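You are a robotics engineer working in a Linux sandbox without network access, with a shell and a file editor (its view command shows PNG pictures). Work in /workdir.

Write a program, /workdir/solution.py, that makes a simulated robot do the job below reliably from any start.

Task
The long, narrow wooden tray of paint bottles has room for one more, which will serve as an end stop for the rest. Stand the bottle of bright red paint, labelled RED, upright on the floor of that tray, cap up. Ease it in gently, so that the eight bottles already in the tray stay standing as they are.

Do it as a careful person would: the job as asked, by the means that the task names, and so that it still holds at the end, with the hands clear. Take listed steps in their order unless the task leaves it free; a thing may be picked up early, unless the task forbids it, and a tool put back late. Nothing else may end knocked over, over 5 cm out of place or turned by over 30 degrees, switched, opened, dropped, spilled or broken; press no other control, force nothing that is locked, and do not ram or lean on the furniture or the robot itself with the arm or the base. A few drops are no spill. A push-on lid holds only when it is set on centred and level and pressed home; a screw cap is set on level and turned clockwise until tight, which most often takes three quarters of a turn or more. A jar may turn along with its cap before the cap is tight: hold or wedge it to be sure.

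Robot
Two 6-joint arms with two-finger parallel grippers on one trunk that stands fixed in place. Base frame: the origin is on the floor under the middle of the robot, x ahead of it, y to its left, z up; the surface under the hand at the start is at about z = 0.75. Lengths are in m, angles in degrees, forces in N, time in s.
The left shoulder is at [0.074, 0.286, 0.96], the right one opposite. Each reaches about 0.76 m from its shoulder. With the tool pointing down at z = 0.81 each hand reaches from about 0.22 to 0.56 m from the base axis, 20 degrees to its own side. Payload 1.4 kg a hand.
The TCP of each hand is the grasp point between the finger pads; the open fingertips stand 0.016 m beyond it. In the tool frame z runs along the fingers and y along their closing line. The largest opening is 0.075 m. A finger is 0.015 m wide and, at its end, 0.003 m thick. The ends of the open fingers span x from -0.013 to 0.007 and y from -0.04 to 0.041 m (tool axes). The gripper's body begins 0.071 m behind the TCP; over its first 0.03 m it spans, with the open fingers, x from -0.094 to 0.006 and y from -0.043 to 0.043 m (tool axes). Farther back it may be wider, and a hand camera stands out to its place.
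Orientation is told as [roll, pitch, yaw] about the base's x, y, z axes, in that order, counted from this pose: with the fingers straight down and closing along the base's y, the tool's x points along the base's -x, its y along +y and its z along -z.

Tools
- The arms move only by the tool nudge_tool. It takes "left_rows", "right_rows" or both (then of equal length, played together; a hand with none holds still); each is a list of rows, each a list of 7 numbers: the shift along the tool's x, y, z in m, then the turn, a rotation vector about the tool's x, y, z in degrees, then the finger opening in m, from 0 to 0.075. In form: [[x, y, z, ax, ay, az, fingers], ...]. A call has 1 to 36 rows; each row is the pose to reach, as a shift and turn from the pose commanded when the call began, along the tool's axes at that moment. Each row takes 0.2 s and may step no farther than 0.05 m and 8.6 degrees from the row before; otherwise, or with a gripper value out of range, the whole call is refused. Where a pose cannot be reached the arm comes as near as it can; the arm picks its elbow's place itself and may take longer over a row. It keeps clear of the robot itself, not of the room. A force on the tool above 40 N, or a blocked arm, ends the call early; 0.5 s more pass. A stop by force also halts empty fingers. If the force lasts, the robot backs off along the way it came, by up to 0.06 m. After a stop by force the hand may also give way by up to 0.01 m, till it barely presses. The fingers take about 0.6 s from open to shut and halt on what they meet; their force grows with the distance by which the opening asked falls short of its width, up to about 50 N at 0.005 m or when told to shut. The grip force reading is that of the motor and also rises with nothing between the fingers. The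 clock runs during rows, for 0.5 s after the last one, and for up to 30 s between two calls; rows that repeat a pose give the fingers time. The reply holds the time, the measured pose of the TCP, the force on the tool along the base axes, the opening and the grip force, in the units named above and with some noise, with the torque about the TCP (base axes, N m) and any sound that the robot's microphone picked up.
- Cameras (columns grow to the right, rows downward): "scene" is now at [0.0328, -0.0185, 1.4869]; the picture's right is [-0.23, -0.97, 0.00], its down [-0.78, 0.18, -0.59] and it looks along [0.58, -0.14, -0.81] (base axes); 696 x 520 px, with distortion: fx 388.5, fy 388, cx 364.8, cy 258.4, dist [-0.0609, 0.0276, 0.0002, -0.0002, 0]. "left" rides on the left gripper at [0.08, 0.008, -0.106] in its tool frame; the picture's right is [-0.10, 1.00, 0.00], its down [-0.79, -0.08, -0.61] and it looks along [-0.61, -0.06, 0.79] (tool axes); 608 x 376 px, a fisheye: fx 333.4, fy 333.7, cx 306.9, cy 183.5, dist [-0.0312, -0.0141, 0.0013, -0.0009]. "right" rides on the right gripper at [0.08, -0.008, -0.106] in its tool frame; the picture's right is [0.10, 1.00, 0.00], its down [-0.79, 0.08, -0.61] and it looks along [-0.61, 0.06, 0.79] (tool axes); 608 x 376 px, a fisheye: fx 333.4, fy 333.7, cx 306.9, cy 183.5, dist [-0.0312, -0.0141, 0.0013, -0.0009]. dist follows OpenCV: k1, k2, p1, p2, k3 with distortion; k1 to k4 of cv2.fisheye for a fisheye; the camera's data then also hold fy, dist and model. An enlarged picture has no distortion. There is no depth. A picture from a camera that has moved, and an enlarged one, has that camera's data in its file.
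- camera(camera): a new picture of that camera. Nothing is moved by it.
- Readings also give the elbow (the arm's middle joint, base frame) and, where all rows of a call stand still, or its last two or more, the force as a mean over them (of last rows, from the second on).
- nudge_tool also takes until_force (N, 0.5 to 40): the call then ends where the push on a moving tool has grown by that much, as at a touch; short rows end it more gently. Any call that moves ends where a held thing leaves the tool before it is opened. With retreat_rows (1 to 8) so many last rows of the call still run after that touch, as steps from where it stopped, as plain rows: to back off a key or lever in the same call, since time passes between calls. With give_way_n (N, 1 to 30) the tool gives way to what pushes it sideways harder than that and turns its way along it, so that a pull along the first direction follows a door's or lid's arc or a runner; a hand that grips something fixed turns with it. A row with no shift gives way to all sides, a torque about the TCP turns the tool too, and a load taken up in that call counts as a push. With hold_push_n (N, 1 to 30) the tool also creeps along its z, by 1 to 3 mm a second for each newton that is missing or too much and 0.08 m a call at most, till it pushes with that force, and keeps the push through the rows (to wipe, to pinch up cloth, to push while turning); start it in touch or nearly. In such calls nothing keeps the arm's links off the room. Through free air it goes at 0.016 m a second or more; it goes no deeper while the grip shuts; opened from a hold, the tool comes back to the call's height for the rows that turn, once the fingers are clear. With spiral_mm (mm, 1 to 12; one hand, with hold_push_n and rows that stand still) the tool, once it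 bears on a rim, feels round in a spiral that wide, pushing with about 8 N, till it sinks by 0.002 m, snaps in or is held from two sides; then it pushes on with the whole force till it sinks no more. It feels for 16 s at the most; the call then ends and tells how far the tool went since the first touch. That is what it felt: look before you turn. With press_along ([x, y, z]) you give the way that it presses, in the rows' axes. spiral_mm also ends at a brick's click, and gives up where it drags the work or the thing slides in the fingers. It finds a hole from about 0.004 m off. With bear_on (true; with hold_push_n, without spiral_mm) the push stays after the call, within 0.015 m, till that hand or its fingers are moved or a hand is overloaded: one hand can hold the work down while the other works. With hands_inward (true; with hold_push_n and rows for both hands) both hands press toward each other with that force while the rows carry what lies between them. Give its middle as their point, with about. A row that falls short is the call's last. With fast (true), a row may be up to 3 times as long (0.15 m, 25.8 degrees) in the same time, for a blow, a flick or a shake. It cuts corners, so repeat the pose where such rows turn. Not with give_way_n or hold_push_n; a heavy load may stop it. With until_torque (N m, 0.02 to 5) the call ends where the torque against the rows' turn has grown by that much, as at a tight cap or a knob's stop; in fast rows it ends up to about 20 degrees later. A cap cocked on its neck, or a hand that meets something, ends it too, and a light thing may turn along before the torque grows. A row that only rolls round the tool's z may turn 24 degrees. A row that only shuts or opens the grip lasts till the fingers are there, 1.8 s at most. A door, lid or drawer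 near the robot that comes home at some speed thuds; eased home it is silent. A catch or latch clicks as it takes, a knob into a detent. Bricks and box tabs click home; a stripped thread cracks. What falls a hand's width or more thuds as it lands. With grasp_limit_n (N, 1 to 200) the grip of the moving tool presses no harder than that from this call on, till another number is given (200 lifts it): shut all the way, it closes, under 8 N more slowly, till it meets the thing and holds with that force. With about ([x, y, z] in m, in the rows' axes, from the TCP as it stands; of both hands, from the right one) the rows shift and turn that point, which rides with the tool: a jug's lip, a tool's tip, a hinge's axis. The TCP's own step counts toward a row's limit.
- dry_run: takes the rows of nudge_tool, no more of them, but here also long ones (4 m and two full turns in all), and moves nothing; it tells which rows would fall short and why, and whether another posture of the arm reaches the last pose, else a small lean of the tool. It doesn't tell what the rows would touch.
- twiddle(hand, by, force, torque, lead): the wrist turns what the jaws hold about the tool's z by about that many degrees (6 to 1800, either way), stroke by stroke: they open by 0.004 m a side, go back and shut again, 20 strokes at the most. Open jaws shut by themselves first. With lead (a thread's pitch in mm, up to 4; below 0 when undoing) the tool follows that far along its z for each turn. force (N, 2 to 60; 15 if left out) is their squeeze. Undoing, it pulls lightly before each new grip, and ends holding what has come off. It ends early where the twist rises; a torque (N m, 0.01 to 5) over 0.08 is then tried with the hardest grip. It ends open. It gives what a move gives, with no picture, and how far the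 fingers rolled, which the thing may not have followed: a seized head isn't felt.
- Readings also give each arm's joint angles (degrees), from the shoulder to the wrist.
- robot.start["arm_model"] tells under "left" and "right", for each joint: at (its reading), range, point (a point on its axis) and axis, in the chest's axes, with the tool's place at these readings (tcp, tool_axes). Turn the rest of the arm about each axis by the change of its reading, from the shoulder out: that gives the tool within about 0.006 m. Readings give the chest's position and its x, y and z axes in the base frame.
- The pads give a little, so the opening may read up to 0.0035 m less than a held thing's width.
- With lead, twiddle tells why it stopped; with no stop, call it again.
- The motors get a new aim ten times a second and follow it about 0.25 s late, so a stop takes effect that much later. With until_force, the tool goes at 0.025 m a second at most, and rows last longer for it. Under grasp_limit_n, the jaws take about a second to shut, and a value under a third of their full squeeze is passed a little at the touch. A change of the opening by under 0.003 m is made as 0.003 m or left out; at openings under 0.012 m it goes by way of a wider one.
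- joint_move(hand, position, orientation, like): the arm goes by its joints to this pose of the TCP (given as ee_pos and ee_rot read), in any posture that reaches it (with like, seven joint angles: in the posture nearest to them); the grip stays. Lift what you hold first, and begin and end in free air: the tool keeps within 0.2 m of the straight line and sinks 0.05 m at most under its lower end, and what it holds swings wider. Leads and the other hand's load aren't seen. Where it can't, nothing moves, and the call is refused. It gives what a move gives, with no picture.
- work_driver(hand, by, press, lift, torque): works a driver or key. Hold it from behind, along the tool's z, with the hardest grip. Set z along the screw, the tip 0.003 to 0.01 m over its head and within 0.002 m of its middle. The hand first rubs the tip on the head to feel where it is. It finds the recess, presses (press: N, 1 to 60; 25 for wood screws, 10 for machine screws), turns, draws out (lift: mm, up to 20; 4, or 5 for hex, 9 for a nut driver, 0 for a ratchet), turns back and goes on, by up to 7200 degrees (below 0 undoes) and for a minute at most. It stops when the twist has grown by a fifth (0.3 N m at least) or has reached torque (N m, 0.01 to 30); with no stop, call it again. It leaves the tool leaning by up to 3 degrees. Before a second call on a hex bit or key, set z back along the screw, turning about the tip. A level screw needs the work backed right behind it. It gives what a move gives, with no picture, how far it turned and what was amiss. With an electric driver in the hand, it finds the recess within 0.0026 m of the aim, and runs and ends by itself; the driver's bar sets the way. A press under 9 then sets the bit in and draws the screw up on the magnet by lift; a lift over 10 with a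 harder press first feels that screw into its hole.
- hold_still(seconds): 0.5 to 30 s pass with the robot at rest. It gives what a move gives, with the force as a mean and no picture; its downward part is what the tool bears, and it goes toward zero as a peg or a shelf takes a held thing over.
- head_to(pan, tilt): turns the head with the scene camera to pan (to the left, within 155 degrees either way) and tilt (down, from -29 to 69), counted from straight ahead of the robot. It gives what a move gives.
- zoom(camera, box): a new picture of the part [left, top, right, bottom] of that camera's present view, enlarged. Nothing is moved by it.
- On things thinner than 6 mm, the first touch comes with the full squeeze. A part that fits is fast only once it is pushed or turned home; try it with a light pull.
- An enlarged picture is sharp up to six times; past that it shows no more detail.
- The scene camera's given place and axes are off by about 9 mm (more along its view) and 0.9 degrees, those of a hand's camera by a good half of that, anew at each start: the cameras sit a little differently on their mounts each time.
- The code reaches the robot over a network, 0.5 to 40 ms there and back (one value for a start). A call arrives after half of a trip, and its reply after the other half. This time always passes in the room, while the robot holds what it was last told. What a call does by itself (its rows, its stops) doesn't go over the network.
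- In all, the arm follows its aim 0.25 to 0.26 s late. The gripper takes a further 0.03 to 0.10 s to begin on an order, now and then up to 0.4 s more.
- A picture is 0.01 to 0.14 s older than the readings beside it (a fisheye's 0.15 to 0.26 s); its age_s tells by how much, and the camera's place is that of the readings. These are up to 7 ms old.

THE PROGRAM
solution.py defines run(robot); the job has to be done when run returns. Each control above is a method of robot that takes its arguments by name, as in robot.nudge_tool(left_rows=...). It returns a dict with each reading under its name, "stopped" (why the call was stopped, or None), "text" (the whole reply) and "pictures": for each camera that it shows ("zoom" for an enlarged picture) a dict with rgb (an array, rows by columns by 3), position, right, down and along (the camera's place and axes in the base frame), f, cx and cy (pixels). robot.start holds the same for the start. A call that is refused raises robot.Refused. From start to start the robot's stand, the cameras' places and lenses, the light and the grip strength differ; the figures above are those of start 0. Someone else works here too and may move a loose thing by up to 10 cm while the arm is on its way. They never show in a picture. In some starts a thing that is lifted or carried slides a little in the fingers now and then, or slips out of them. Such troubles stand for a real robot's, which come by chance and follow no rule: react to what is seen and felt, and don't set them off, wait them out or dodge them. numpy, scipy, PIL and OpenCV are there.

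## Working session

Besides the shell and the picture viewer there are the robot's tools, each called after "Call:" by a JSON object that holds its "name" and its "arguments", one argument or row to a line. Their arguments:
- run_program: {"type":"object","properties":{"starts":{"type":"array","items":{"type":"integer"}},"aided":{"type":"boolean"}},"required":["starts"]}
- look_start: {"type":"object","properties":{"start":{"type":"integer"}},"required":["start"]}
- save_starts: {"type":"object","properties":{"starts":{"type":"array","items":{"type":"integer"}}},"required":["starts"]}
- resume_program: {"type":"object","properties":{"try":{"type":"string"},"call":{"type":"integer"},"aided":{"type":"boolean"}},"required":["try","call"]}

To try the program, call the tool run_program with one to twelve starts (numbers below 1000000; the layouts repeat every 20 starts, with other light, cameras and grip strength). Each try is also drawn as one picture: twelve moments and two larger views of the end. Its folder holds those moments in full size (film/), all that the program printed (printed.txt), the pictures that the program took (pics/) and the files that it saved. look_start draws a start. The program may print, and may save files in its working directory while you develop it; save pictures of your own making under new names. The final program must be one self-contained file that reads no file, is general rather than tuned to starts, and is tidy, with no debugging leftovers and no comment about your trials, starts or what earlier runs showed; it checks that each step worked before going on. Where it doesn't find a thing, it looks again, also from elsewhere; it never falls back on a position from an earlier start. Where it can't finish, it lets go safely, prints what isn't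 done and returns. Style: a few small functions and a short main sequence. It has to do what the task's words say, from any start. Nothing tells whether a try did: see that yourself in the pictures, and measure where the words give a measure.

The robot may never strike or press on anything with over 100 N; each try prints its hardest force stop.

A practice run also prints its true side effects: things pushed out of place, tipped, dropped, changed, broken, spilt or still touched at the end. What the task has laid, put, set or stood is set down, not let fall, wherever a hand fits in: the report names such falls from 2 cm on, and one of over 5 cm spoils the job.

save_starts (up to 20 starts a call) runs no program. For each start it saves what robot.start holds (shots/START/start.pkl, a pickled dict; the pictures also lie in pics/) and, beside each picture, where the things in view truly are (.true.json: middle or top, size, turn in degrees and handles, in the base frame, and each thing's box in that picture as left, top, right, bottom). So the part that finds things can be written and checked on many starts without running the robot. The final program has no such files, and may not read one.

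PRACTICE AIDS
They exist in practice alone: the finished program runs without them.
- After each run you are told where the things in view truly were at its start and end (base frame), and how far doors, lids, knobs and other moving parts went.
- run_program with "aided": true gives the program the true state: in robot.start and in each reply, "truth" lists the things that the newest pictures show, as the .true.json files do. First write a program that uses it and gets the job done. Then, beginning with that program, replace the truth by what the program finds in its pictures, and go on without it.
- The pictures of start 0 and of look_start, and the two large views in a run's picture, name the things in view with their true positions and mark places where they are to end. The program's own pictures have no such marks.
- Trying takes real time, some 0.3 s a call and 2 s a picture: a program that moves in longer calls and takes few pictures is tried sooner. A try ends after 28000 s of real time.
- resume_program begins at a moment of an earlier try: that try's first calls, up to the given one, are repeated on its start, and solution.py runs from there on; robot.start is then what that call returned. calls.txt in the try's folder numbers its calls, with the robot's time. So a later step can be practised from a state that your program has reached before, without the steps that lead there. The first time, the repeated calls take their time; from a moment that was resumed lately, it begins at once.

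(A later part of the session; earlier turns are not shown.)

View /tmp/m0.png

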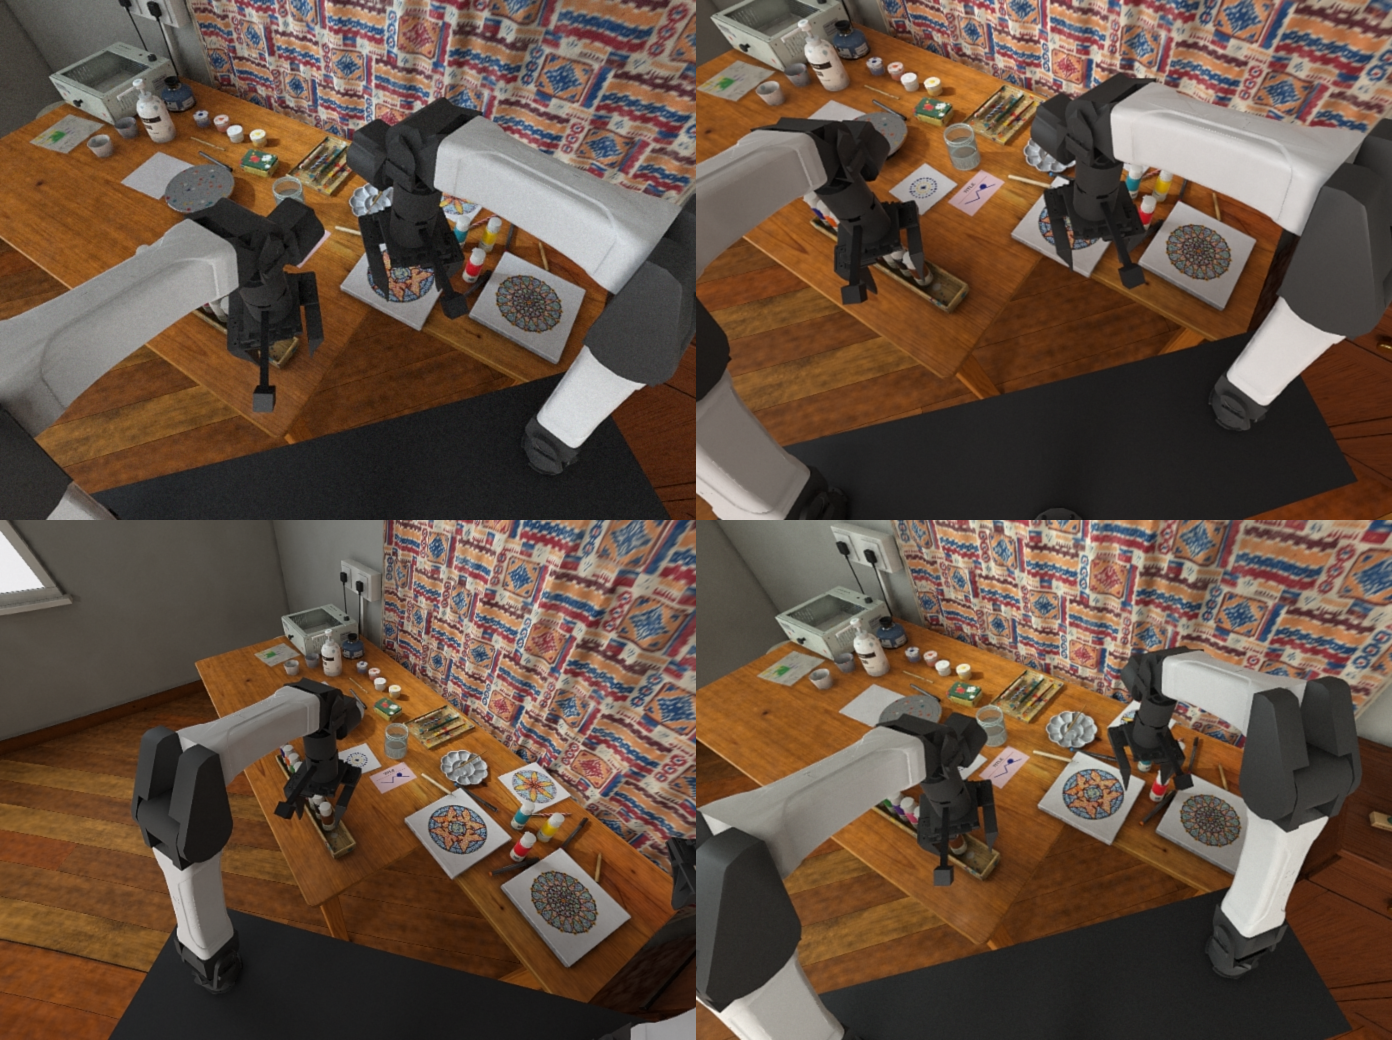

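View /tmp/m4.png

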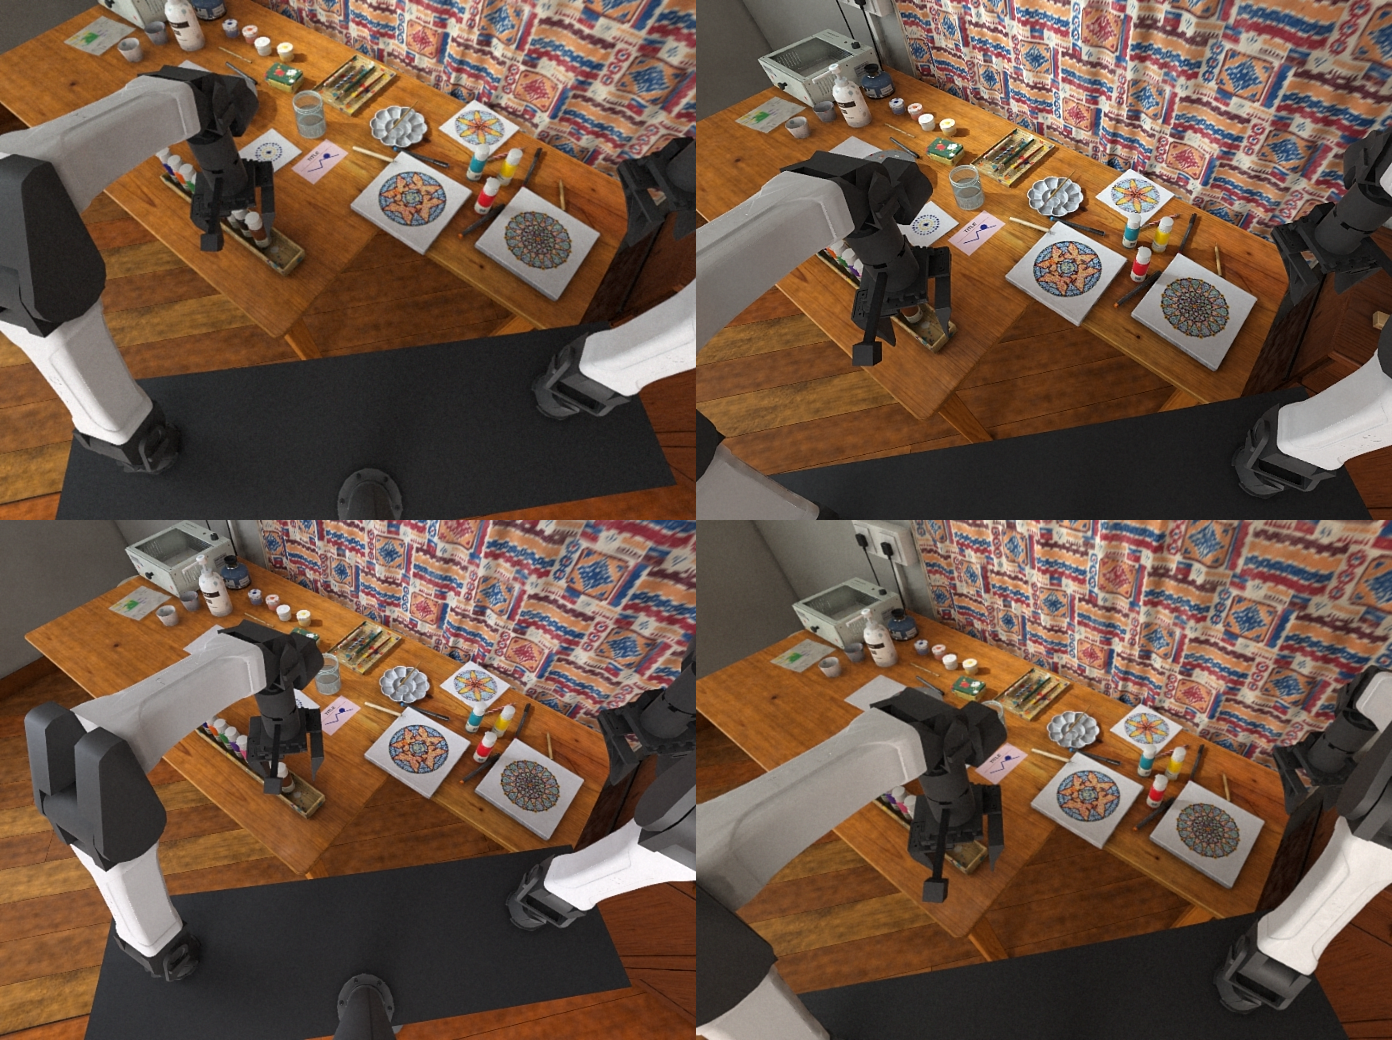

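```bash
cd /workdir; mkdir -p dev; cat > dev/kin.py <<'E'
import numpy as np
from scipy.spatial.transform import Rotation as Rot
from scipy.optimize import least_squares
DOWN=np.diag([-1.,1,-1])
def rot(v): return Rot.from_rotvec(v).as_matrix()
def rpy(r): return Rot.from_euler('xyz',r,degrees=True).as_matrix()@DOWN
def tool(head,tilt,roll=0):
    # tool z leans toward heading by tilt
    return rot([0,0,np.radians(head)])@rot([0,-np.radians(tilt),0])@rot([0,0,np.radians(roll)])@DOWN
class Arm:
    def __init__(s,start,hand):
        m=start['arm_model'][hand]; k=[0,1,3,4,5,6]
        C=np.array(start['chest axes']).T; c=np.array(start['chest position'])
        s.at=np.array(m['at'])[k]; s.rng=np.array(m['range'])[k]
        s.pt=np.array(m['point'])[k]@C.T+c; s.ax=np.array(m['axis'])[k]@C.T
        s.ax/=np.linalg.norm(s.ax,axis=1)[:,None]
        s.tcp=C@np.array(m['tcp'])+c; s.R=Rot.from_matrix(C@np.array(m['tool_axes']).T).as_matrix()
    def fk(s,q,full=False):
        R=np.eye(3); t=np.zeros(3); P=[];A=[]
        for p,a,d in zip(s.pt,s.ax,np.radians(q-s.at)):
            P.append(R@p+t);A.append(R@a)
            r=rot(a*d); t=t+R@(p-r@p); R=R@r
        if full: return R@s.tcp+t,R@s.R,np.array(P),np.array(A)
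        return R@s.tcp+t,R@s.R
    def ik(s,p,R,q0=None):
        q=np.array(s.at if q0 is None else q0,float)
        for i in range(60):
            pp,RR,P,A=s.fk(q,True)
            e=np.r_[p-pp,0.2*Rot.from_matrix(R@RR.T).as_rotvec()]
            if np.linalg.norm(e)<1e-4: break
            J=np.vstack([np.cross(A,pp-P).T,0.2*A.T])
            dq=np.degrees(np.linalg.solve(J.T@J+1e-5*np.eye(6),J.T@e))
            dq*=min(1,20/np.abs(dq).max())
            q=np.clip(q+dq,s.rng[:,0],s.rng[:,1])
        return q,np.linalg.norm(e)
E
cat > dev/reach.py <<'E'
import pickle,sys
sys.path.insert(0,'dev')
from kin import *
np.set_printoptions(precision=1,suppress=True,linewidth=150)
d=pickle.load(open('shots/0/start.pkl','rb'))
A=Arm(d,'right')
u=np.array([-1,-1,0])/2**.5
for name,p in [('red0',[.44,-.359]),('red1',[.476,-.324]),('red2',[.476,-.253])]+[('slot%d'%i,np.array(c)+u[:2]*.16) for i,c in enumerate([[.495,.212],[.53,.247],[.53,.318]])]:
    head=np.degrees(np.arctan2(p[1]+.3,p[0]-.06))
    print(name,p,'head',round(head),'r',np.hypot(p[1]+.3,p[0]-.06))
    for tilt in [0,15,25,30,35,40,45,55]:
        o=[]
        for z in (.81,.88):
            q,e=A.ik(np.array([*p,z]),tool(head,tilt))
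            o.append(f'{q} {e*1000:.1f}')
        print('   ',tilt,*o)
E
python3 dev/reach.py
```

```text
red0 [0.44, -0.359] head -9 r 0.3845529872462311
    0 [-8.8 42.6 85.5 51.9 90.   0. ] 0.0 [-8.8 37.6 77.4 65.  90.   0. ] 0.0
    15 [ -8.8  30.  106.2  28.8  90.    0. ] 0.0 [-8.8 23.5 98.5 43.1 90.   0. ] 0.0
    25 [ -8.8  23.3 118.7  13.   90.    0. ] 0.1 [ -8.8  15.5 111.2  28.4  90.    0. ] 0.0
    30 [ -8.8  20.7 124.5   4.8  90.    0. ] 0.0 [ -8.8  11.9 117.2  20.8  90.    0. ] 0.0
    35 [ -8.8  18.6 130.1  -3.7  90.    0. ] 0.0 [ -8.8   8.8 123.1  13.1  90.    0. ] 0.0
    40 [ -8.8  17.1 135.5 -12.6  90.    0. ] 0.1 [ -8.8   6.  128.8   5.2  90.    0. ] 0.0
    45 [ -8.8  16.5 140.6 -22.   90.    0. ] 0.0 [ -8.8   3.8 134.4  -3.1  90.    0. ] 0.0
    55 [ -8.8  18.2 149.6 -42.9  90.    0. ] 0.0 [ -8.8   1.4 144.7 -21.2  90.    0. ] 0.0
red1 [0.476, -0.324] head -3 r 0.41669173257937336
    0 [-3.3 49.7 72.6 57.7 90.   0. ] 0.0 [-3.3 45.8 63.3 70.9 90.   0. ] 0.1
    15 [-3.3 36.  96.2 32.8 90.   0. ] 0.0 [-3.3 30.3 88.3 46.4 90.   0. ] 0.0
    25 [ -3.3  29.  109.7  16.3  90.    0. ] 0.0 [ -3.3  22.  102.3  30.7  90.    0. ] 0.0
    30 [ -3.3  26.3 115.9   7.8  90.    0. ] 0.0 [ -3.3  18.4 108.9  22.8  90.    0. ] 0.0
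    35 [ -3.3  24.  121.8  -0.8  90.    0. ] 0.0 [ -3.3  15.2 115.1  14.7  90.    0. ] 0.0
    40 [ -3.3  22.5 127.4  -9.8  90.    0. ] 0.0 [ -3.3  12.5 121.1   6.4  90.    0. ] 0.0
    45 [ -3.3  21.6 132.6 -19.2  90.    0. ] 0.0 [ -3.3  10.3 126.9  -2.1  90.    0. ] 0.0
    55 [ -3.3  22.6 141.8 -39.4  90.    0. ] 0.0 [ -3.3   8.  137.5 -20.4  90.    0. ] 0.0
red2 [0.476, -0.253] head 6 r 0.41864662903217076
    0 [ 6.5 50.2 71.7 58.1 90.   0. ] 0.1 [ 6.5 46.4 62.3 71.3 90.   0. ] 0.0
    15 [ 6.5 36.4 95.6 33.1 90.   0. ] 0.0 [ 6.5 30.7 87.7 46.7 90.   0. ] 0.0
    25 [  6.5  29.4 109.1  16.5  90.    0. ] 0.0 [  6.5  22.4 101.8  30.9  90.    0. ] 0.1
    30 [  6.5  26.6 115.4   8.   90.    0. ] 0.1 [  6.5  18.8 108.3  22.9  90.    0. ] 0.0
    35 [  6.5  24.4 121.3  -0.6  90.    0. ] 0.0 [  6.5  15.6 114.6  14.8  90.    0. ] 0.0
    40 [  6.5  22.8 126.9  -9.7  90.    0. ] 0.0 [  6.5  12.9 120.6   6.5  90.    0. ] 0.0
    45 [  6.5  21.9 132.1 -19.   90.    0. ] 0.0 [  6.5  10.7 126.4  -2.   90.    0. ] 0.0
    55 [  6.5  22.9 141.3 -39.2  90.    0. ] 0.0 [  6.5   8.3 137.  -20.3  90.    0. ] 0.0
slot0 [0.4 0.1] head 51 r 0.5125303513249031
    0 [51.1 75.4 24.  78.5 90.   0. ] 21.1 [51.1 68.9 22.  80.  90.   0. ] 41.8
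    15 [51.1 58.3 55.7 51.  90.   0. ] 0.0 [51.1 57.  42.2 65.7 90.   0. ] 0.0
    25 [51.1 47.8 77.1 30.1 90.   0. ] 0.0 [51.1 43.3 68.5 43.1 90.   0. ] 0.0
    30 [51.1 44.  85.5 20.4 90.   0. ] 0.0 [51.1 38.6 78.1 33.3 90.   0. ] 0.1
    35 [51.1 41.  93.1 10.9 90.   0. ] 0.0 [51.1 34.6 86.5 23.9 90.   0. ] 0.0
    40 [ 51.1  38.6 100.    1.4  90.    0. ] 0.0 [51.1 31.4 94.1 14.6 90.   0. ] 0.0
    45 [ 51.1  37.  106.2  -8.1  90.    0. ] 0.1 [ 51.1  28.8 101.    5.3  90.    0. ] 0.0
    55 [ 51.1  35.9 116.7 -27.6  90.    0. ] 0.0 [ 51.1  25.6 113.  -13.6  90.    0. ] 0.0
slot1 [0.4 0.1] head 51 r 0.5617723463562887
    0 [50.6 77.1 22.  78.1 90.   0. ] 67.5 [50.6 75.3 11.7 88.  90.   0.1] 79.6
    15 [50.6 71.9 30.1 62.7 90.   0. ] 13.8 [50.6 68.6 22.  74.1 90.   0. ] 32.3
    25 [50.6 61.2 52.  41.9 90.   0. ] 0.0 [50.6 60.2 37.8 57.  90.   0. ] 0.0
    30 [50.6 55.4 64.4 30.2 90.   0. ] 0.0 [50.6 51.9 54.7 43.4 90.   0. ] 0.0
    35 [50.6 51.2 74.3 19.5 90.   0. ] 0.0 [50.6 46.4 66.6 32.1 90.   0. ] 0.0
    40 [50.6 48.  82.7  9.3 90.   0. ] 0.0 [50.6 42.1 76.3 21.6 90.   0. ] 0.0
    45 [50.6 45.7 90.  -0.7 90.   0. ] 0.0 [50.6 38.8 84.6 11.6 90.   0. ] 0.1
    55 [ 50.6  43.5 101.9 -20.4  90.    0. ] 0.0 [50.6 34.7 98.4 -8.  90.   0. ] 0.1
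slot2 [0.4 0.2] head 55 r 0.6182537529704868
    0 [54.7 77.8 22.  77.9 90.   0.5] 125.4 [54.7 77.3 10.1 88.  89.9  0.6] 133.8
    15 [54.8 76.8 22.  65.5 90.   0. ] 69.6 [54.8 70.1 22.  72.  90.   0. ] 84.1
    25 [54.8 72.3 31.4 50.6 90.   0. ] 25.5 [54.8 69.7 22.  62.8 90.   0. ] 43.5
    30 [54.8 87.8  2.  61.8 90.   0. ] 6.8 [54.8 69.8 22.  58.  90.   0. ] 23.1
    35 [54.8 68.5 41.  35.6 90.   0. ] 0.0 [54.8 74.  13.8 57.2 90.   0. ] 0.2
    40 [54.8 62.  56.  22.1 90.   0. ] 0.0 [54.8 58.6 46.3 35.1 90.   0. ] 0.1
    45 [54.8 57.9 66.6 10.5 90.   0. ] 0.0 [54.8 52.8 59.8 22.4 90.   0. ] 0.0
    55 [ 54.8  53.6  82.  -10.6  90.    0. ] 0.0 [54.8 46.2 78.1  0.6 90.   0. ] 0.0
```

```bash
cd /workdir; cat > dev/lib0.py <<'E'
import pickle
class Log:
    def __init__(s,robot): s.r=robot; s.L=[('start',{},robot.start)]; s.start=robot.start; s.Refused=robot.Refused
    def __getattr__(s,n):
        def f(**k):
            o=getattr(s.r,n)(**k); s.L.append((n,k,o)); return o
        return f
    def save(s): pickle.dump(s.L,open('log.pkl','wb'))
class Hand:
    def __init__(s,robot,side):
        s.robot=robot;s.side=side;s.last=robot.start
        s.p,s.R=s.meas(); s.gap=0.075
    def meas(s,o=None):
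        o=o or s.last
        return np.array(o[s.side+'_ee_pos']),rpy(o[s.side+'_ee_rot'])
    def rows(s,p,R,gap,step=0.03,ang=6):
        d=s.R.T@(p-s.p); w=Rot.from_matrix(s.R.T@R).as_rotvec(degrees=True)
        n=int(max(1,np.ceil(np.linalg.norm(d)/step),np.ceil(np.linalg.norm(w)/ang)))
        return [[*map(float,d*k/n),*map(float,w*k/n),gap] for k in range(1,n+1)]
    def go(s,p,R=None,gap=None,step=0.03,ang=6,hold=0,**k):
        p=np.array(p,float);R=s.R if R is None else R; gap=s.gap if gap is None else gap
        rows=s.rows(p,R,gap,step,ang); rows+=[rows[-1]]*hold
        s.last=s.robot.nudge_tool(**{s.side+'_rows':rows},**k)
        s.p,s.R,s.gap=p,R,gap
        mp,mR=s.meas()
        print(s.side,'t',s.last['clock'],'cmd',p.round(4),'err',((mp-p)*1000).round(1),Rot.from_matrix(mR@R.T).as_rotvec(degrees=True).round(1),'F',s.last[s.side+'_contact_force'],'gap',s.last[s.side+'_finger_gap'],s.last[s.side+'_finger_force'],s.last['stopped'],list(s.last.get('pictures',{})))
        return s.last
def truth(o):
    return {t['name']:t for t in o.get('truth',[])} if isinstance(o.get('truth'),list) else o.get('truth')
E
cat > dev/e1.py <<'E'
def run(robot):
    import os
    print(os.getcwd(),os.path.exists('/workdir/dev/kin.py'))
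    robot=Log(robot)
    print(type(robot.start['truth']),str(robot.start['truth'])[:300])
    L=Hand(robot,'left');R=Hand(robot,'right')
    L.go(L.p+[0,0,.04])
    o=L.go([.22,.50,1.0],tool(50,0))
    print(o['text'])
    R.go([.25,-.47,1.02],tool(-30,0))
    o=robot.head_to(pan=0,tilt=58)
    print(o['text'],list(o['pictures']))
    o=robot.camera(camera='scene')
    print(o['text'])
    T={t['name']:t for t in o['truth']} if isinstance(o['truth'],list) else o['truth']
    print(T)
    for n,m in (('red paint bottle',50),('bottle tray',10),('brown paint bottle',50)):
        b=T[n]['box']; c=np.array([b[0]+b[2],b[1]+b[3]])/2; h=max(b[2]-b[0],b[3]-b[1])/2+m
        z=robot.zoom(camera='scene',box=[int(c[0]-h),int(c[1]-h*.75),int(c[0]+h),int(c[1]+h*.75)])
        print(z['text'],{k:(v if k!='rgb' else v.shape) for k,v in z['pictures']['zoom'].items()})
    b=np.array(T['red paint bottle']['centre'])
    head=np.degrees(np.arctan2(b[1]+.3,b[0]-.06))
    Rt=tool(head,45)
    R.go([b[0]-.12,b[1],.98],tool(head,20))
    R.go(b+[0,0,.02]-Rt[:,2]*.12,Rt)
    robot.camera(camera='right')
    R.go(b+[0,0,.02]-Rt[:,2]*.06,Rt)
    robot.camera(camera='right')
    R.go(b+[0,0,.02]-Rt[:,2]*.15,Rt)
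    c=np.array(T['brown paint bottle']['centre'])+np.array([-1,-1,0])*.035
    head=np.degrees(np.arctan2(c[1]+.3,c[0]-.06))
    Rt=tool(head,45)
    R.go(c+[0,0,.03]-Rt[:,2]*.15,Rt)
    robot.camera(camera='right')
    R.go(c+[0,0,.03]-Rt[:,2]*.08,Rt)
    robot.camera(camera='right')
    z=robot.zoom(camera='right',box=[200,50,420,250])
    print(z['text'],{k:(v if k!='rgb' else v.shape) for k,v in z['pictures']['zoom'].items()})
    R.go(c+[0,0,.03]-Rt[:,2]*.03,Rt)
    robot.camera(camera='right')
    robot.camera(camera='scene')
    robot.save()
E
cat dev/kin.py dev/lib0.py dev/e1.py > solution.py
```

```text
(no output)
```

Call:
{"name": "run_program", "arguments": {
  "starts": [2],
  "aided": true
}}

```text
start 2: the program crashed; ended at 6 s after 5 calls; force stops 0; side effects: none; picture: runs/002_start2/film.png
truly, at the start (base frame, m): red paint bottle middle [0.476, -0.253, 0.793], turned 111.0 degrees; bottle tray top [0.53, 0.318, 0.754], turned -135.0 degrees; brown paint flip lid middle [0.451, 0.239, 0.849], turned to -0.0 degrees (shut 0.0, open 150.0); rubber stamp middle [0.226, -0.622, 0.913], turned -125.0 degrees; brown paint bottle cap middle [0.451, 0.239, 0.836], turned -135.0 degrees; black paint flip lid middle [0.48, 0.268, 0.849], turned to -0.0 degrees (shut 0.0, open 150.0); black paint bottle cap middle [0.48, 0.268, 0.836], turned -135.0 degrees; brown paint bottle middle [0.451, 0.239, 0.797], turned -135.0 degrees; white paint flip lid middle [0.509, 0.297, 0.849], turned to -0.0 degrees (shut 0.0, open 150.0); white paint bottle cap middle [0.509, 0.297, 0.836], turned -135.0 degrees; short dotting tool middle [0.496, -0.455, 0.754], turned -17.0 degrees; rose window painting middle [0.379, -0.353, 0.758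], turned -138.0 degrees; black paint bottle middle [0.48, 0.268, 0.797], turned -135.0 degrees; pink paint flip lid middle [0.538, 0.326, 0.849], turned to -0.0 degrees (shut 0.0, open 150.0); white paint bottle middle [0.509, 0.297, 0.797], turned -135.0 degrees; pink paint bottle cap middle [0.538, 0.326, 0.836], turned -135.0 degrees
truly, at the end (base frame, m): red paint bottle middle [0.476, -0.253, 0.793], turned 111.0 degrees; rubber stamp middle [0.226, -0.622, 0.913], turned -125.0 degrees; mount-board title card middle [0.124, -0.689, 0.881], turned -139.0 degrees; rose window painting middle [0.379, -0.353, 0.758], turned -138.0 degrees; ink pad lid middle [0.215, -0.753, 0.894], turned to -0.0 degrees (shut 0.0, open 175.0); ink pad middle [0.216, -0.753, 0.886], turned -135.0 degrees; card drawer middle [0.179, -0.697, 0.771], slid to 0.0 (shut 0.0, open 0.24); short dotting tool middle [0.496, -0.455, 0.754], turned -17.0 degrees; red paint flip lid middle [0.476, -0.253, 0.845], turned to -0.0 degrees (shut 0.0, open 150.0); brown paint flip lid middle [0.451, 0.239, 0.849], turned to -0.0 degrees (shut 0.0, open 150.0); red paint bottle cap middle [0.476, -0.253, 0.832], turned 111.0 degrees; black paint flip lid middle [0.48, 0.268, 0.849], turned to -0.0 degrees (shut 0.0, open 150.0); brown paint bottle cap middle [0.451, 0.239, 0.836], turned -135.0 degrees; black paint bottle cap middle [0.48, 0.268, 0.836], turned -135.0 degrees; white paint flip lid middle [0.509, 0.297, 0.849], turned to -0.0 degrees (shut 0.0, open 150.0); white paint bottle cap middle [0.509, 0.297, 0.836], turned -135.0 degrees
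truly, parts that move: brown paint flip lid turns from 0 (shut) to 150 (open) degrees: -0 at the start, -0 to -0 on the way, -0 at the end; black paint flip lid turns from 0 (shut) to 150 (open) degrees: -0 at the start, -0 to -0 on the way, -0 at the end; white paint flip lid turns from 0 (shut) to 150 (open) degrees: -0 at the start, -0 to -0 on the way, -0 at the end; pink paint flip lid turns from 0 (shut) to 150 (open) degrees: -0 at the start, -0 to -0 on the way, -0 at the end; yellow paint flip lid turns from 0 (shut) to 150 (open) degrees: -0 at the start, -0 to -0 on the way, -0 at the end; card drawer slides from 0 (shut) to 240 (open) mm: 0 at the start, 0 to 0 on the way, 0 at the end; red paint flip lid turns from 0 (shut) to 150 (open) degrees: -0 at the start, -0 to -0 on the way, -0 at the end; teal paint flip lid turns from 0 (shut) to 150 (open) degrees: -0 at the start, -0 to -0 on the way, -0 at the end
es': [[0.49, -0.248, 0.847]], 'moves': 'turns', 'axis': [0.35, -0.94, 0.0], 'pivot': [0.462, -0.258, 0.842], 'now': -0.0, 'shut_open': [0.0, 150.0]}, 'brown paint flip lid': {'name': 'brown paint flip lid', 'centre': [0.451, 0.239, 0.849], 'handles': [[0.441, 0.25, 0.851]], 'moves': 'turns', 'axis': [0.71, 0.71, 0.0], 'pivot': [0.461, 0.229, 0.846], 'now': -0.0, 'shut_open': [0.0, 150.0]}, 'red paint bottle cap': {'name': 'red paint bottle cap', 'centre': [0.476, -0.253, 0.832], 'size': [0.028, 0.028, 0.019], 'yaw': 111.0, 'tilt': 0, 'foot_top_z': [0.823, 0.842]}, 'black paint flip lid': {'name': 'black paint flip lid', 'centre': [0.48, 0.268, 0.849], 'handles': [[0.47, 0.279, 0.851]], 'moves': 'turns', 'axis': [0.71, 0.71, 0.0], 'pivot': [0.49, 0.258, 0.846], 'now': -0.0, 'shut_open': [0.0, 150.0]}, 'brown paint bottle cap': {'name': 'brown paint bottle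 cap', 'centre': [0.451, 0.239, 0.836], 'size': [0.028, 0.028, 0.019], 'yaw': -135.0, 'tilt': 0, 'foot_top_z': [0.827, 0.846]}, 'black paint bottle cap': {'name': 'black paint bottle cap', 'centre': [0.48, 0.268, 0.836], 'size': [0.028, 0.028, 0.019], 'yaw': -135.0, 'tilt': 0, 'foot_top_z': [0.827, 0.846]}, 'white paint flip lid': {'name': 'white paint flip lid', 'centre': [0.509, 0.297, 0.849], 'handles': [[0.499, 0.308, 0.851]], 'moves': 'turns', 'axis': [0.71, 0.71, 0.0], 'pivot': [0.519, 0.287, 0.846], 'now': -0.0, 'shut_open': [0.0, 150.0]}, 'white paint bottle cap': {'name': 'white paint bottle cap', 'centre': [0.509, 0.297, 0.836], 'size': [0.028, 0.028, 0.019], 'yaw': -135.0, 'tilt': 0, 'foot_top_z': [0.827, 0.846]}, 'yellow paint flip lid': {'name': 'yellow paint flip lid', 'centre': [0.55, -0.326, 0.845], 'handles': [[0.54, -0.315, 0.847]], 'moves': 'turns', 'axis': [0.74, 0.67, 0.0], 'pivot': [0.56, -0.337, 0.842], 'now': -0.0, 'shut_open': [0.0, 150.0]}, 'pink paint flip lid': {'name': 'pink paint flip lid', 'centre': [0.538, 0.326, 0.849], 'handles': [[0.527, 0.337, 0.851]], 'moves': 'turns', 'axis': [0.71, 0.71, 0.0], 'pivot': [0.548, 0.316, 0.846], 'now': -0.0, 'shut_open': [0.0, 150.0]}}
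Traceback (most recent call last):
  File "solution.py", line 82, in run
    b=T[n]['box']; c=np.array([b[0]+b[2],b[1]+b[3]])/2; h=max(b[2]-b[0],b[3]-b[1])/2+m
      ~~~~^^^^^^^
KeyError: 'box'
```

```bash
cd /workdir; ls runs/*; cut -c1-400 runs/002_start2/printed.txt | head -60; cat runs/002_start2/calls.txt | cut -c1-200
```

```text
calls.txt
film
film.png
pics
printed.txt
solution.py
/workdir/runs/002_start2 True
<class 'list'> [{'name': 'red paint bottle', 'centre': [0.476, -0.253, 0.793], 'size': [0.033, 0.033, 0.086], 'yaw': 111.0, 'tilt': 0, 'foot_top_z': [0.75, 0.836]}, {'name': 'bottle tray', 'top': [0.53, 0.318, 0.754], 'size': [0.396, 0.052], 'yaw': -135.0}, {'name': 'brown paint flip lid', 'centre': [0.451, 0.239,
left t 0.9 cmd [0.3449 0.1961 1.0091] err [-1.   1.1  0.6] [-0.1 -0.3 -0. ] F [-5.9, 2.1, -1.9] gap 0.0751 0.0 None []
left t 3.7 cmd [0.22 0.5  1.  ] err [-0.9 -0.6  0.5] [ 0.5 -0.  -0.1] F [-0.5, -2.6, -1.0] gap 0.0751 0.1 None []
clock: 3.7
left_ee_pos: [0.2191, 0.4994, 1.0005]
left_ee_rot: [0.3, -0.4, 49.9]
left_contact_force: [-0.5, -2.6, -1.0]
left_torque: [0.02, -0.04, 0.05]
left_finger_gap: 0.0751
left_finger_force: 0.1
left_joint angles: [-51.0, 5.6, 0.0, 94.0, 80.0, 90.3, -1.1]
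left_elbow: [0.0891, 0.3359, 1.223]
right_ee_pos: [0.3428, -0.5094, 0.9278]
right_ee_rot: [-0.9, -0.2, -0.1]
right_contact_force: [-0.4, 0.4, 0.3]
right_torque: [-0.01, 0.02, 0.01]
right_finger_gap: 0.0751
right_finger_force: 0.1
right_joint angles: [-32.4, 25.8, 0.0, 84.7, 68.9, 90.7, -32.3]
right_elbow: [0.1741, -0.3721, 1.1979]
left joints allow a turn about the tool's z of: [120.0, -120.0]
chest position: [-0.0002, -0.0001, 0.96]
chest axes: [[1.0, 0.0, 0.0], [0.0, 1.0, 0.0], [0.0, 0.0, 1.0]]
head pan, tilt: [14.4, 49.6]
right t 5.2 cmd [ 0.25 -0.47  1.02] err [ 2.1 -1.2 -1.9] [-0.   0.1  0.7] F [2.2, -0.8, 0.0] gap 0.0751 0.2 None []
clock: 6.4
left_ee_pos: [0.2188, 0.4997, 1.0006]
left_ee_rot: [0.2, -0.4, 50.0]
left_contact_force: [-0.5, -2.8, -1.9]
left_torque: [0.02, -0.03, 0.05]
left_finger_gap: 0.0751
left_finger_force: 0.1
left_joint angles: [-51.2, 5.7, 0.0, 94.0, 80.0, 90.2, -1.2]
left_elbow: [0.0891, 0.3359, 1.223]
right_ee_pos: [0.2521, -0.4712, 1.018]
right_ee_rot: [-0.1, 0.1, -29.3]
right_contact_force: [2.9, -0.5, 1.8]
right_torque: [-0.03, 0.02, 0.01]
right_finger_gap: 0.0751
right_finger_force: 0.2
right_joint angles: [-39.8, 6.8, 0.0, 88.7, 84.6, 90.2, -10.5]
right_elbow: [0.1, -0.333, 1.2217]
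chest position: [-0.0002, -0.0001, 0.96]
chest axes: [[1.0, 0.0, 0.0], [0.0, 1.0, 0.0], [0.0, 0.0, 1.0]]
head pan, tilt: [0.1, 57.9] []
taken
{'red paint bottle': {'name': 'red paint bottle', 'centre': [0.476, -0.253, 0.793], 'size': [0.033, 0.033, 0.086], 'yaw': 111.0, 'tilt': 0, 'foot_top_z': [0.75, 0.836]}, 'bottle tray': {'name': 'bottle tray', 'top': [0.53, 0.318, 0.754], 'size': [0.396, 0.052], 'yaw': -135.0}, 'rubber stamp': {'name': 'rubber stamp', 'centre': [0.226, -0.622, 0.913], 'size': [0.06, 0.028, 0.066], 'yaw': -125.0, 't
Traceback (most recent call last):
  File "solution.py", line 82, in run
    b=T[n]['box']; c=np.array([b[0]+b[2],b[1]+b[3]])/2; h=max(b[2]-b[0],b[3]-b[1])/2+m
      ~~~~^^^^^^^
KeyError: 'box'
1 0.9 s nudge_tool
2 3.7 s nudge_tool
3 5.2 s nudge_tool
4 6.4 s head_to
5 6.4 s camera
```

```bash
cd /workdir; cat > dev/cam.py <<'E'
import cv2
class Cam:
    def __init__(s,pic):
        s.rgb=pic.get('rgb'); s.p=np.array(pic['position'],float)
        s.R=Rot.from_matrix(np.array([pic['right'],pic['down'],pic['along']],float).T).as_matrix()
        s.f=np.array([pic['f'],pic.get('fy',pic['f'])]); s.c=np.array([pic['cx'],pic['cy']])
        s.model=pic.get('model'); s.d=np.array(pic.get('dist',np.zeros(5)),float)
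    def K(s): return np.array([[s.f[0],0,s.c[0]],[0,s.f[1],s.c[1]],[0,0,1.]])
    def pix(s,X):
        X=np.asarray(X,float)
        if s.model=='fisheye':
            r=np.maximum(np.hypot(X[...,0],X[...,1]),1e-9); t=np.arctan2(r,X[...,2]); k=s.d
            g=t*(1+k[0]*t**2+k[1]*t**4+k[2]*t**6+k[3]*t**8)/r
            return X[...,:2]*g[...,None]*s.f+s.c
        x=X[...,:2]/X[...,2:]; r2=(x**2).sum(-1,keepdims=True); k=s.d
        return x*(1+k[0]*r2+k[1]*r2**2)*s.f+s.c
    def proj(s,P): return s.pix((np.asarray(P,float)-s.p)@s.R)
    def dirs(s,uv):
        x=(np.asarray(uv,float)-s.c)/s.f; r=np.maximum(np.linalg.norm(x,axis=-1,keepdims=True),1e-9); k=s.d; t=r.copy()
        if s.model=='fisheye':
            for _ in range(8): t=r/(1+k[0]*t**2+k[1]*t**4+k[2]*t**6+k[3]*t**8)
        else:
            for _ in range(8): t=r/(1+k[0]*t**2+k[1]*t**4)
            t=np.arctan(t)
        return np.concatenate([x/r*np.sin(t),np.cos(t)],-1)
    def ray(s,uv): return s.dirs(uv)@s.R.T
    def onz(s,uv,z):
        d=s.ray(uv); return s.p+d*((z-s.p[2])/d[...,2:])
E
cat > dev/e1.py <<'E'
def run(robot):
    robot=Log(robot)
    L=Hand(robot,'left');R=Hand(robot,'right')
    L.go(L.p+[0,0,.04])
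    o=L.go([.22,.50,1.0],tool(50,0))
    R.go([.25,-.47,1.02],tool(-30,0))
    o=robot.head_to(pan=0,tilt=58)
    o=robot.camera(camera='scene')
    T={t['name']:t for t in robot.start['truth']+o['truth']}
    cam=Cam(o['pictures']['scene'])
    for n,h in (('red paint bottle',70),('white paint bottle',120),('brown paint bottle',60)):
        c=cam.proj(T[n]['centre'])
        z=robot.zoom(camera='scene',box=[int(c[0]-h),int(c[1]-h*.75),int(c[0]+h),int(c[1]+h*.75)])
        print(z['text'],{k:(v if k!='rgb' else v.shape) for k,v in z['pictures']['zoom'].items()})
    b=np.array(T['red paint bottle']['centre'])
    head=np.degrees(np.arctan2(b[1]+.3,b[0]-.06))
    Rt=tool(head,45)
    R.go([b[0]-.12,b[1],.98],tool(head,20))
    R.go(b+[0,0,.02]-Rt[:,2]*.12,Rt)
    robot.camera(camera='right')
    R.go(b+[0,0,.02]-Rt[:,2]*.06,Rt)
    robot.camera(camera='right')
    R.go(b+[0,0,.02]-Rt[:,2]*.15,Rt)
    c=np.array(T['brown paint bottle']['centre'])+np.array([-1,-1,0])*.035
    head=np.degrees(np.arctan2(c[1]+.3,c[0]-.06))
    Rt=tool(head,45)
    R.go(c+[0,0,.03]-Rt[:,2]*.15,Rt)
    robot.camera(camera='right')
    R.go(c+[0,0,.03]-Rt[:,2]*.08,Rt)
    robot.camera(camera='right')
    z=robot.zoom(camera='right',box=[200,50,420,250])
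    print(z['text'],{k:(v if k!='rgb' else v.shape) for k,v in z['pictures']['zoom'].items()})
    R.go(c+[0,0,.03]-Rt[:,2]*.03,Rt)
    robot.camera(camera='right')
    robot.camera(camera='scene')
    robot.save()
E
cat dev/kin.py dev/cam.py dev/lib0.py dev/e1.py > solution.py
```

```text
(no output)
```

Call:
{"name": "run_program", "arguments": {
  "starts": [2],
  "aided": true
}}

```text
start 2: the program ran to its end; ended at 18 s after 22 calls; force stops 0; side effects: none; picture: runs/003_start2/film.png
truly, at the start (base frame, m): red paint bottle middle [0.476, -0.253, 0.793], turned 111.0 degrees; bottle tray top [0.53, 0.318, 0.754], turned -135.0 degrees; brown paint flip lid middle [0.451, 0.239, 0.849], turned to -0.0 degrees (shut 0.0, open 150.0); rubber stamp middle [0.226, -0.622, 0.913], turned -125.0 degrees; brown paint bottle cap middle [0.451, 0.239, 0.836], turned -135.0 degrees; black paint flip lid middle [0.48, 0.268, 0.849], turned to -0.0 degrees (shut 0.0, open 150.0); black paint bottle cap middle [0.48, 0.268, 0.836], turned -135.0 degrees; brown paint bottle middle [0.451, 0.239, 0.797], turned -135.0 degrees; white paint flip lid middle [0.509, 0.297, 0.849], turned to -0.0 degrees (shut 0.0, open 150.0); white paint bottle cap middle [0.509, 0.297, 0.836], turned -135.0 degrees; short dotting tool middle [0.496, -0.455, 0.754], turned -17.0 degrees; rose window painting middle [0.379, -0.353, 0.758], turned -138.0 degrees; black paint bottle middle [0.48, 0.268, 0.797], turned -135.0 degrees; pink paint flip lid middle [0.538, 0.326, 0.849], turned to -0.0 degrees (shut 0.0, open 150.0); white paint bottle middle [0.509, 0.297, 0.797], turned -135.0 degrees; pink paint bottle cap middle [0.538, 0.326, 0.836],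 turned -135.0 degrees
truly, at the end (base frame, m): red paint bottle middle [0.476, -0.253, 0.793], turned 111.0 degrees; brown paint bottle cap middle [0.451, 0.239, 0.836], turned -135.0 degrees; brown paint flip lid middle [0.451, 0.239, 0.849], turned to -0.0 degrees (shut 0.0, open 150.0); brown paint bottle middle [0.451, 0.239, 0.797], turned -135.0 degrees; black paint bottle cap middle [0.48, 0.268, 0.836], turned -135.0 degrees; black paint flip lid middle [0.48, 0.268, 0.849], turned to -0.0 degrees (shut 0.0, open 150.0); black paint bottle middle [0.48, 0.268, 0.797], turned -135.0 degrees; white paint bottle cap middle [0.509, 0.297, 0.836], turned -135.0 degrees; white paint flip lid middle [0.509, 0.297, 0.849], turned to -0.0 degrees (shut 0.0, open 150.0); white paint bottle middle [0.509, 0.297, 0.797], turned -135.0 degrees; pink paint bottle cap middle [0.538, 0.326, 0.836], turned -135.0 degrees; pink paint flip lid middle [0.538, 0.326, 0.849], turned to -0.0 degrees (shut 0.0, open 150.0); pink paint bottle middle [0.538, 0.326, 0.797], turned -135.0 degrees; bottle tray middle [0.53, 0.318, 0.763], turned -135.0 degrees; purple paint bottle cap middle [0.567, 0.355, 0.836], turned -135.0 degrees; purple paint flip lid middle [0.567, 0.355, 0.849], turned to -0.0 degrees (shut 0.0, open 150.0)
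truly, parts that move: brown paint flip lid turns from 0 (shut) to 150 (open) degrees: -0 at the start, -0 to -0 on the way, -0 at the end; black paint flip lid turns from 0 (shut) to 150 (open) degrees: -0 at the start, -0 to -0 on the way, -0 at the end; white paint flip lid turns from 0 (shut) to 150 (open) degrees: -0 at the start, -0 to -0 on the way, -0 at the end; pink paint flip lid turns from 0 (shut) to 150 (open) degrees: -0 at the start, -0 to -0 on the way, -0 at the end; yellow paint flip lid turns from 0 (shut) to 150 (open) degrees: -0 at the start, -0 to -0 on the way, -0 at the end; card drawer slides from 0 (shut) to 240 (open) mm: 0 at the start, 0 to 0 on the way, 0 at the end; red paint flip lid turns from 0 (shut) to 150 (open) degrees: -0 at the start, -0 to -0 on the way, -0 at the end; teal paint flip lid turns from 0 (shut) to 150 (open) degrees: -0 at the start, -0 to -0 on the way, -0 at the end
left t 0.9 cmd [0.3449 0.1961 1.0091] err [-1.   1.1  0.6] [-0.1 -0.3 -0. ] F [-5.9, 2.1, -1.9] gap 0.0751 0.0 None []
left t 3.7 cmd [0.22 0.5  1.  ] err [-0.9 -0.6  0.5] [ 0.5 -0.  -0.1] F [-0.5, -2.6, -1.0] gap 0.0751 0.1 None []
right t 5.2 cmd [ 0.25 -0.47  1.02] err [ 2.1 -1.2 -1.9] [-0.   0.1  0.7] F [2.2, -0.8, 0.0] gap 0.0751 0.2 None []
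4.84 times; it has an f, cx and cy of its own {'position': array([2.9800e-02, 1.0000e-04, 1.4812e+00]), 'right': array([ 0.0014, -1.    ,  0.    ]), 'down': array([-0.8472, -0.0012, -0.5313]), 'along': array([ 5.313e-01,  8.000e-04, -8.472e-01]), 'f': 1539.3, 'cx': -129.3, 'cy': 283.0, 'age_s': 0.081, 'rgb': (517, 696, 3)}
2.79 times; it has an f, cx and cy of its own {'position': array([2.9800e-02, 1.0000e-04, 1.4812e+00]), 'right': array([ 0.0014, -1.    ,  0.    ]), 'down': array([-0.8472, -0.0012, -0.5313]), 'along': array([ 5.313e-01,  8.000e-04, -8.472e-01]), 'f': 887.5, 'cx': 672.0, 'cy': 306.1, 'age_s': 0.068, 'rgb': (517, 696, 3)}
5.66 times; it has an f, cx and cy of its own {'position': array([2.9800e-02, 1.0000e-04, 1.4812e+00]), 'right': array([ 0.0014, -1.    ,  0.    ]), 'down': array([-0.8472, -0.0012, -0.5313]), 'along': array([ 5.313e-01,  7.000e-04, -8.472e-01]), 'f': 1801.9, 'cx': 890.8, 'cy': 249.4, 'age_s': 0.088, 'rgb': (517, 696, 3)}
right t 8.8 cmd [ 0.356 -0.253  0.98 ] err [1.2 0.6 3.2] [ 0.4 -0.2 -0. ] F [-2.6, -1.1, -0.2] gap 0.0751 0.1 None []
right t 10.5 cmd [ 0.3917 -0.2625  0.8979] err [ 0.2  0.6 -0.3] [-0.1  0.2 -0.1] F [1.5, 0.7, 1.1] gap 0.0751 0.2 None []
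right t 11.6 cmd [ 0.4338 -0.2578  0.8554] err [-3.3  0.4 -1.1] [-0.2  0.4 -0.2] F [-5.8, -0.1, 0.4] gap 0.0751 0.0 None []
right t 13.0 cmd [ 0.3706 -0.2649  0.9191] err [3.8 0.6 2.3] [-0.1 -0.5 -0.1] F [3.6, 1.3, 0.4] gap 0.0751 0.1 None []
right t 16.1 cmd [0.3548 0.1174 0.9331] err [ 1.9 -2.   1. ] [ 0.2 -0.1 -0.7] F [-3.9, -6.9, -2.1] gap 0.0751 0.0 None []
right t 17.2 cmd [0.3834 0.1578 0.8836] err [-0.3 -3.3  1.9] [-0.4  0.2 -0.6] F [-4.9, -7.9, -0.1] gap 0.0751 0.2 None []
2.48 times; it has an f, cx and cy of its own {'position': array([0.3121, 0.0425, 0.9052]), 'right': array([-0.8474,  0.5265, -0.0677]), 'down': array([0.0155, 0.1521, 0.9882]), 'along': array([ 0.5306,  0.8364, -0.1371]), 'f': 827.3, 'cx': 294.4, 'cy': 401.2, 'age_s': 0.198, 'rgb': (608, 608, 3)}
right t 18.2 cmd [0.4038 0.1867 0.8482] err [ 0.1 -2.7  3. ] [-0.3  0.1 -0.6] F [-5.9, -7.3, 0.3] gap 0.0751 0.1 None []
```

```bash
cd /workdir; ls runs/003_start2 runs/003_start2/pics | grep -v json; cat > dev/mont.py <<'E'
import sys,cv2,numpy as np
def mont(ims,out,cols=2,w=696):
    ims=[cv2.imread(i) if isinstance(i,str) else i for i in ims]
    ims=[cv2.resize(i,(w,int(i.shape[0]*w/i.shape[1])),interpolation=cv2.INTER_AREA if i.shape[1]>w else cv2.INTER_CUBIC) for i in ims]
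    rows=[]
    for k in range(0,len(ims),cols):
        r=ims[k:k+cols]; h=max(i.shape[0] for i in r)
        r=[np.pad(i,((0,h-i.shape[0]),(0,0),(0,0))) for i in r]+[np.zeros((h,w,3),np.uint8)]*(cols-len(r))
        rows.append(np.hstack(r))
    cv2.imwrite(out,np.vstack(rows))
if __name__=='__main__': mont(sys.argv[4:],sys.argv[1],int(sys.argv[2]),int(sys.argv[3]))
E
cd runs/003_start2/pics; python3 /workdir/dev/mont.py /tmp/a.png 2 696 $(ls *scene*.png *zoom*.png| sort -u | sed -n 2,5p); ls *.png
```

```text
runs/003_start2:
calls.txt
film
film.png
log.pkl
pics
printed.txt
solution.py

runs/003_start2/pics:
000_left.png
000_right.png
000_scene.png
006_scene.png
007_zoom.png
008_zoom.png
009_zoom.png
012_right.png
015_right.png
018_right.png
021_right.png
022_zoom.png
024_right.png
025_scene.png
000_left.png
000_right.png
000_scene.png
006_scene.png
007_zoom.png
008_zoom.png
009_zoom.png
012_right.png
015_right.png
018_right.png
021_right.png
022_zoom.png
024_right.png
025_scene.png
```

View /tmp/a.png

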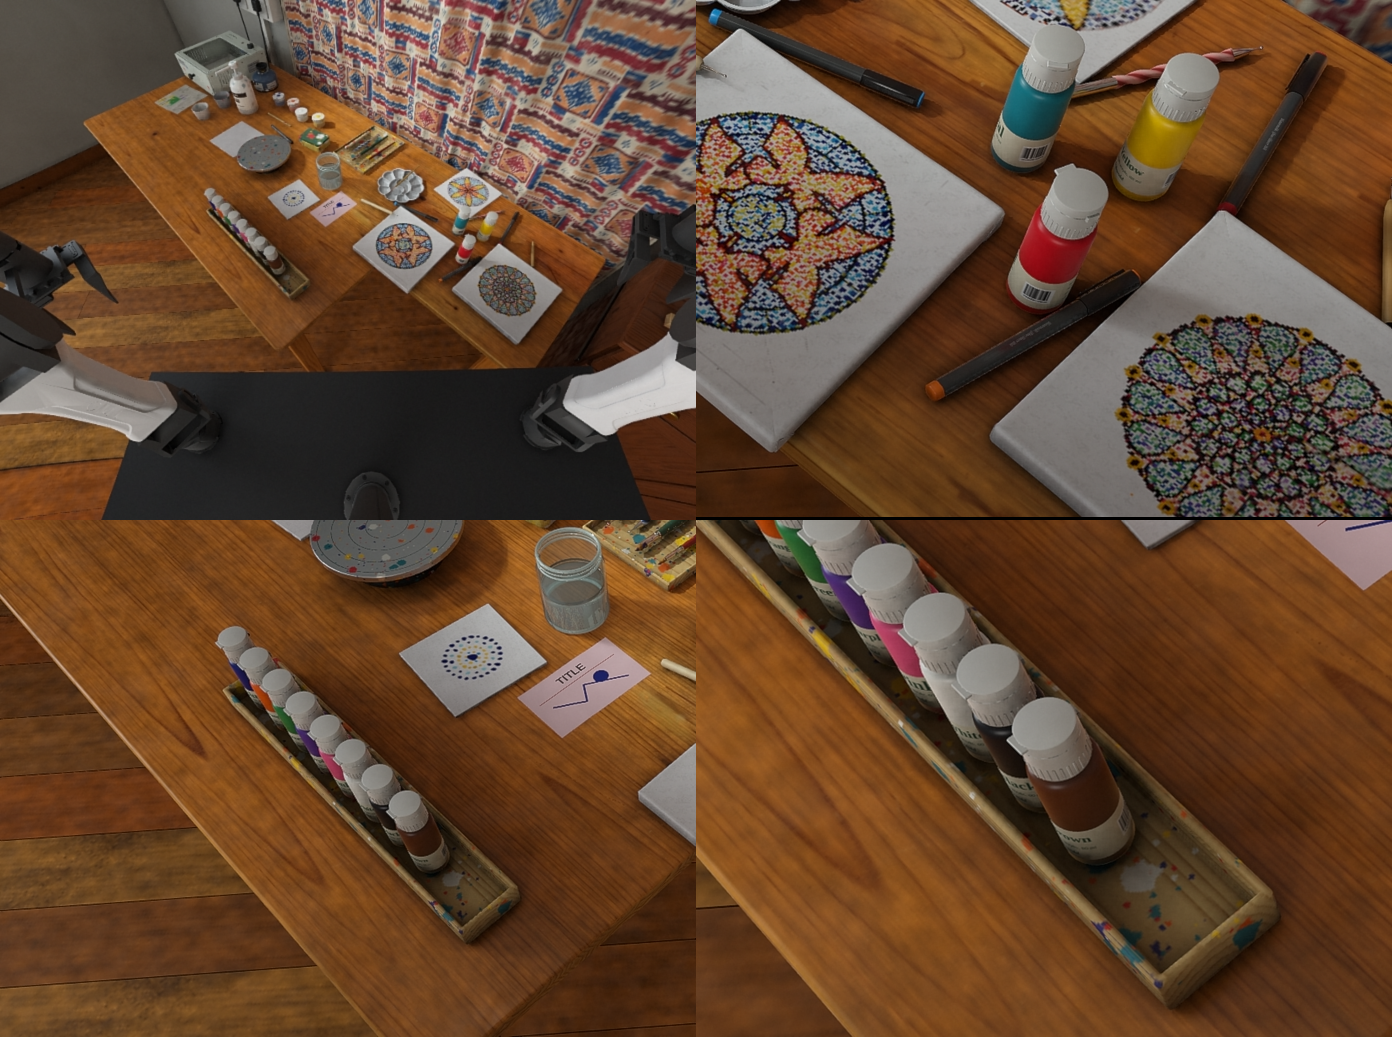

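```bash
cd /workdir/runs/003_start2/pics; python3 /workdir/dev/mont.py /tmp/a.png 2 696 012_right.png 015_right.png 018_right.png 021_right.png 024_right.png 025_scene.png
```

```text
(no output)
```

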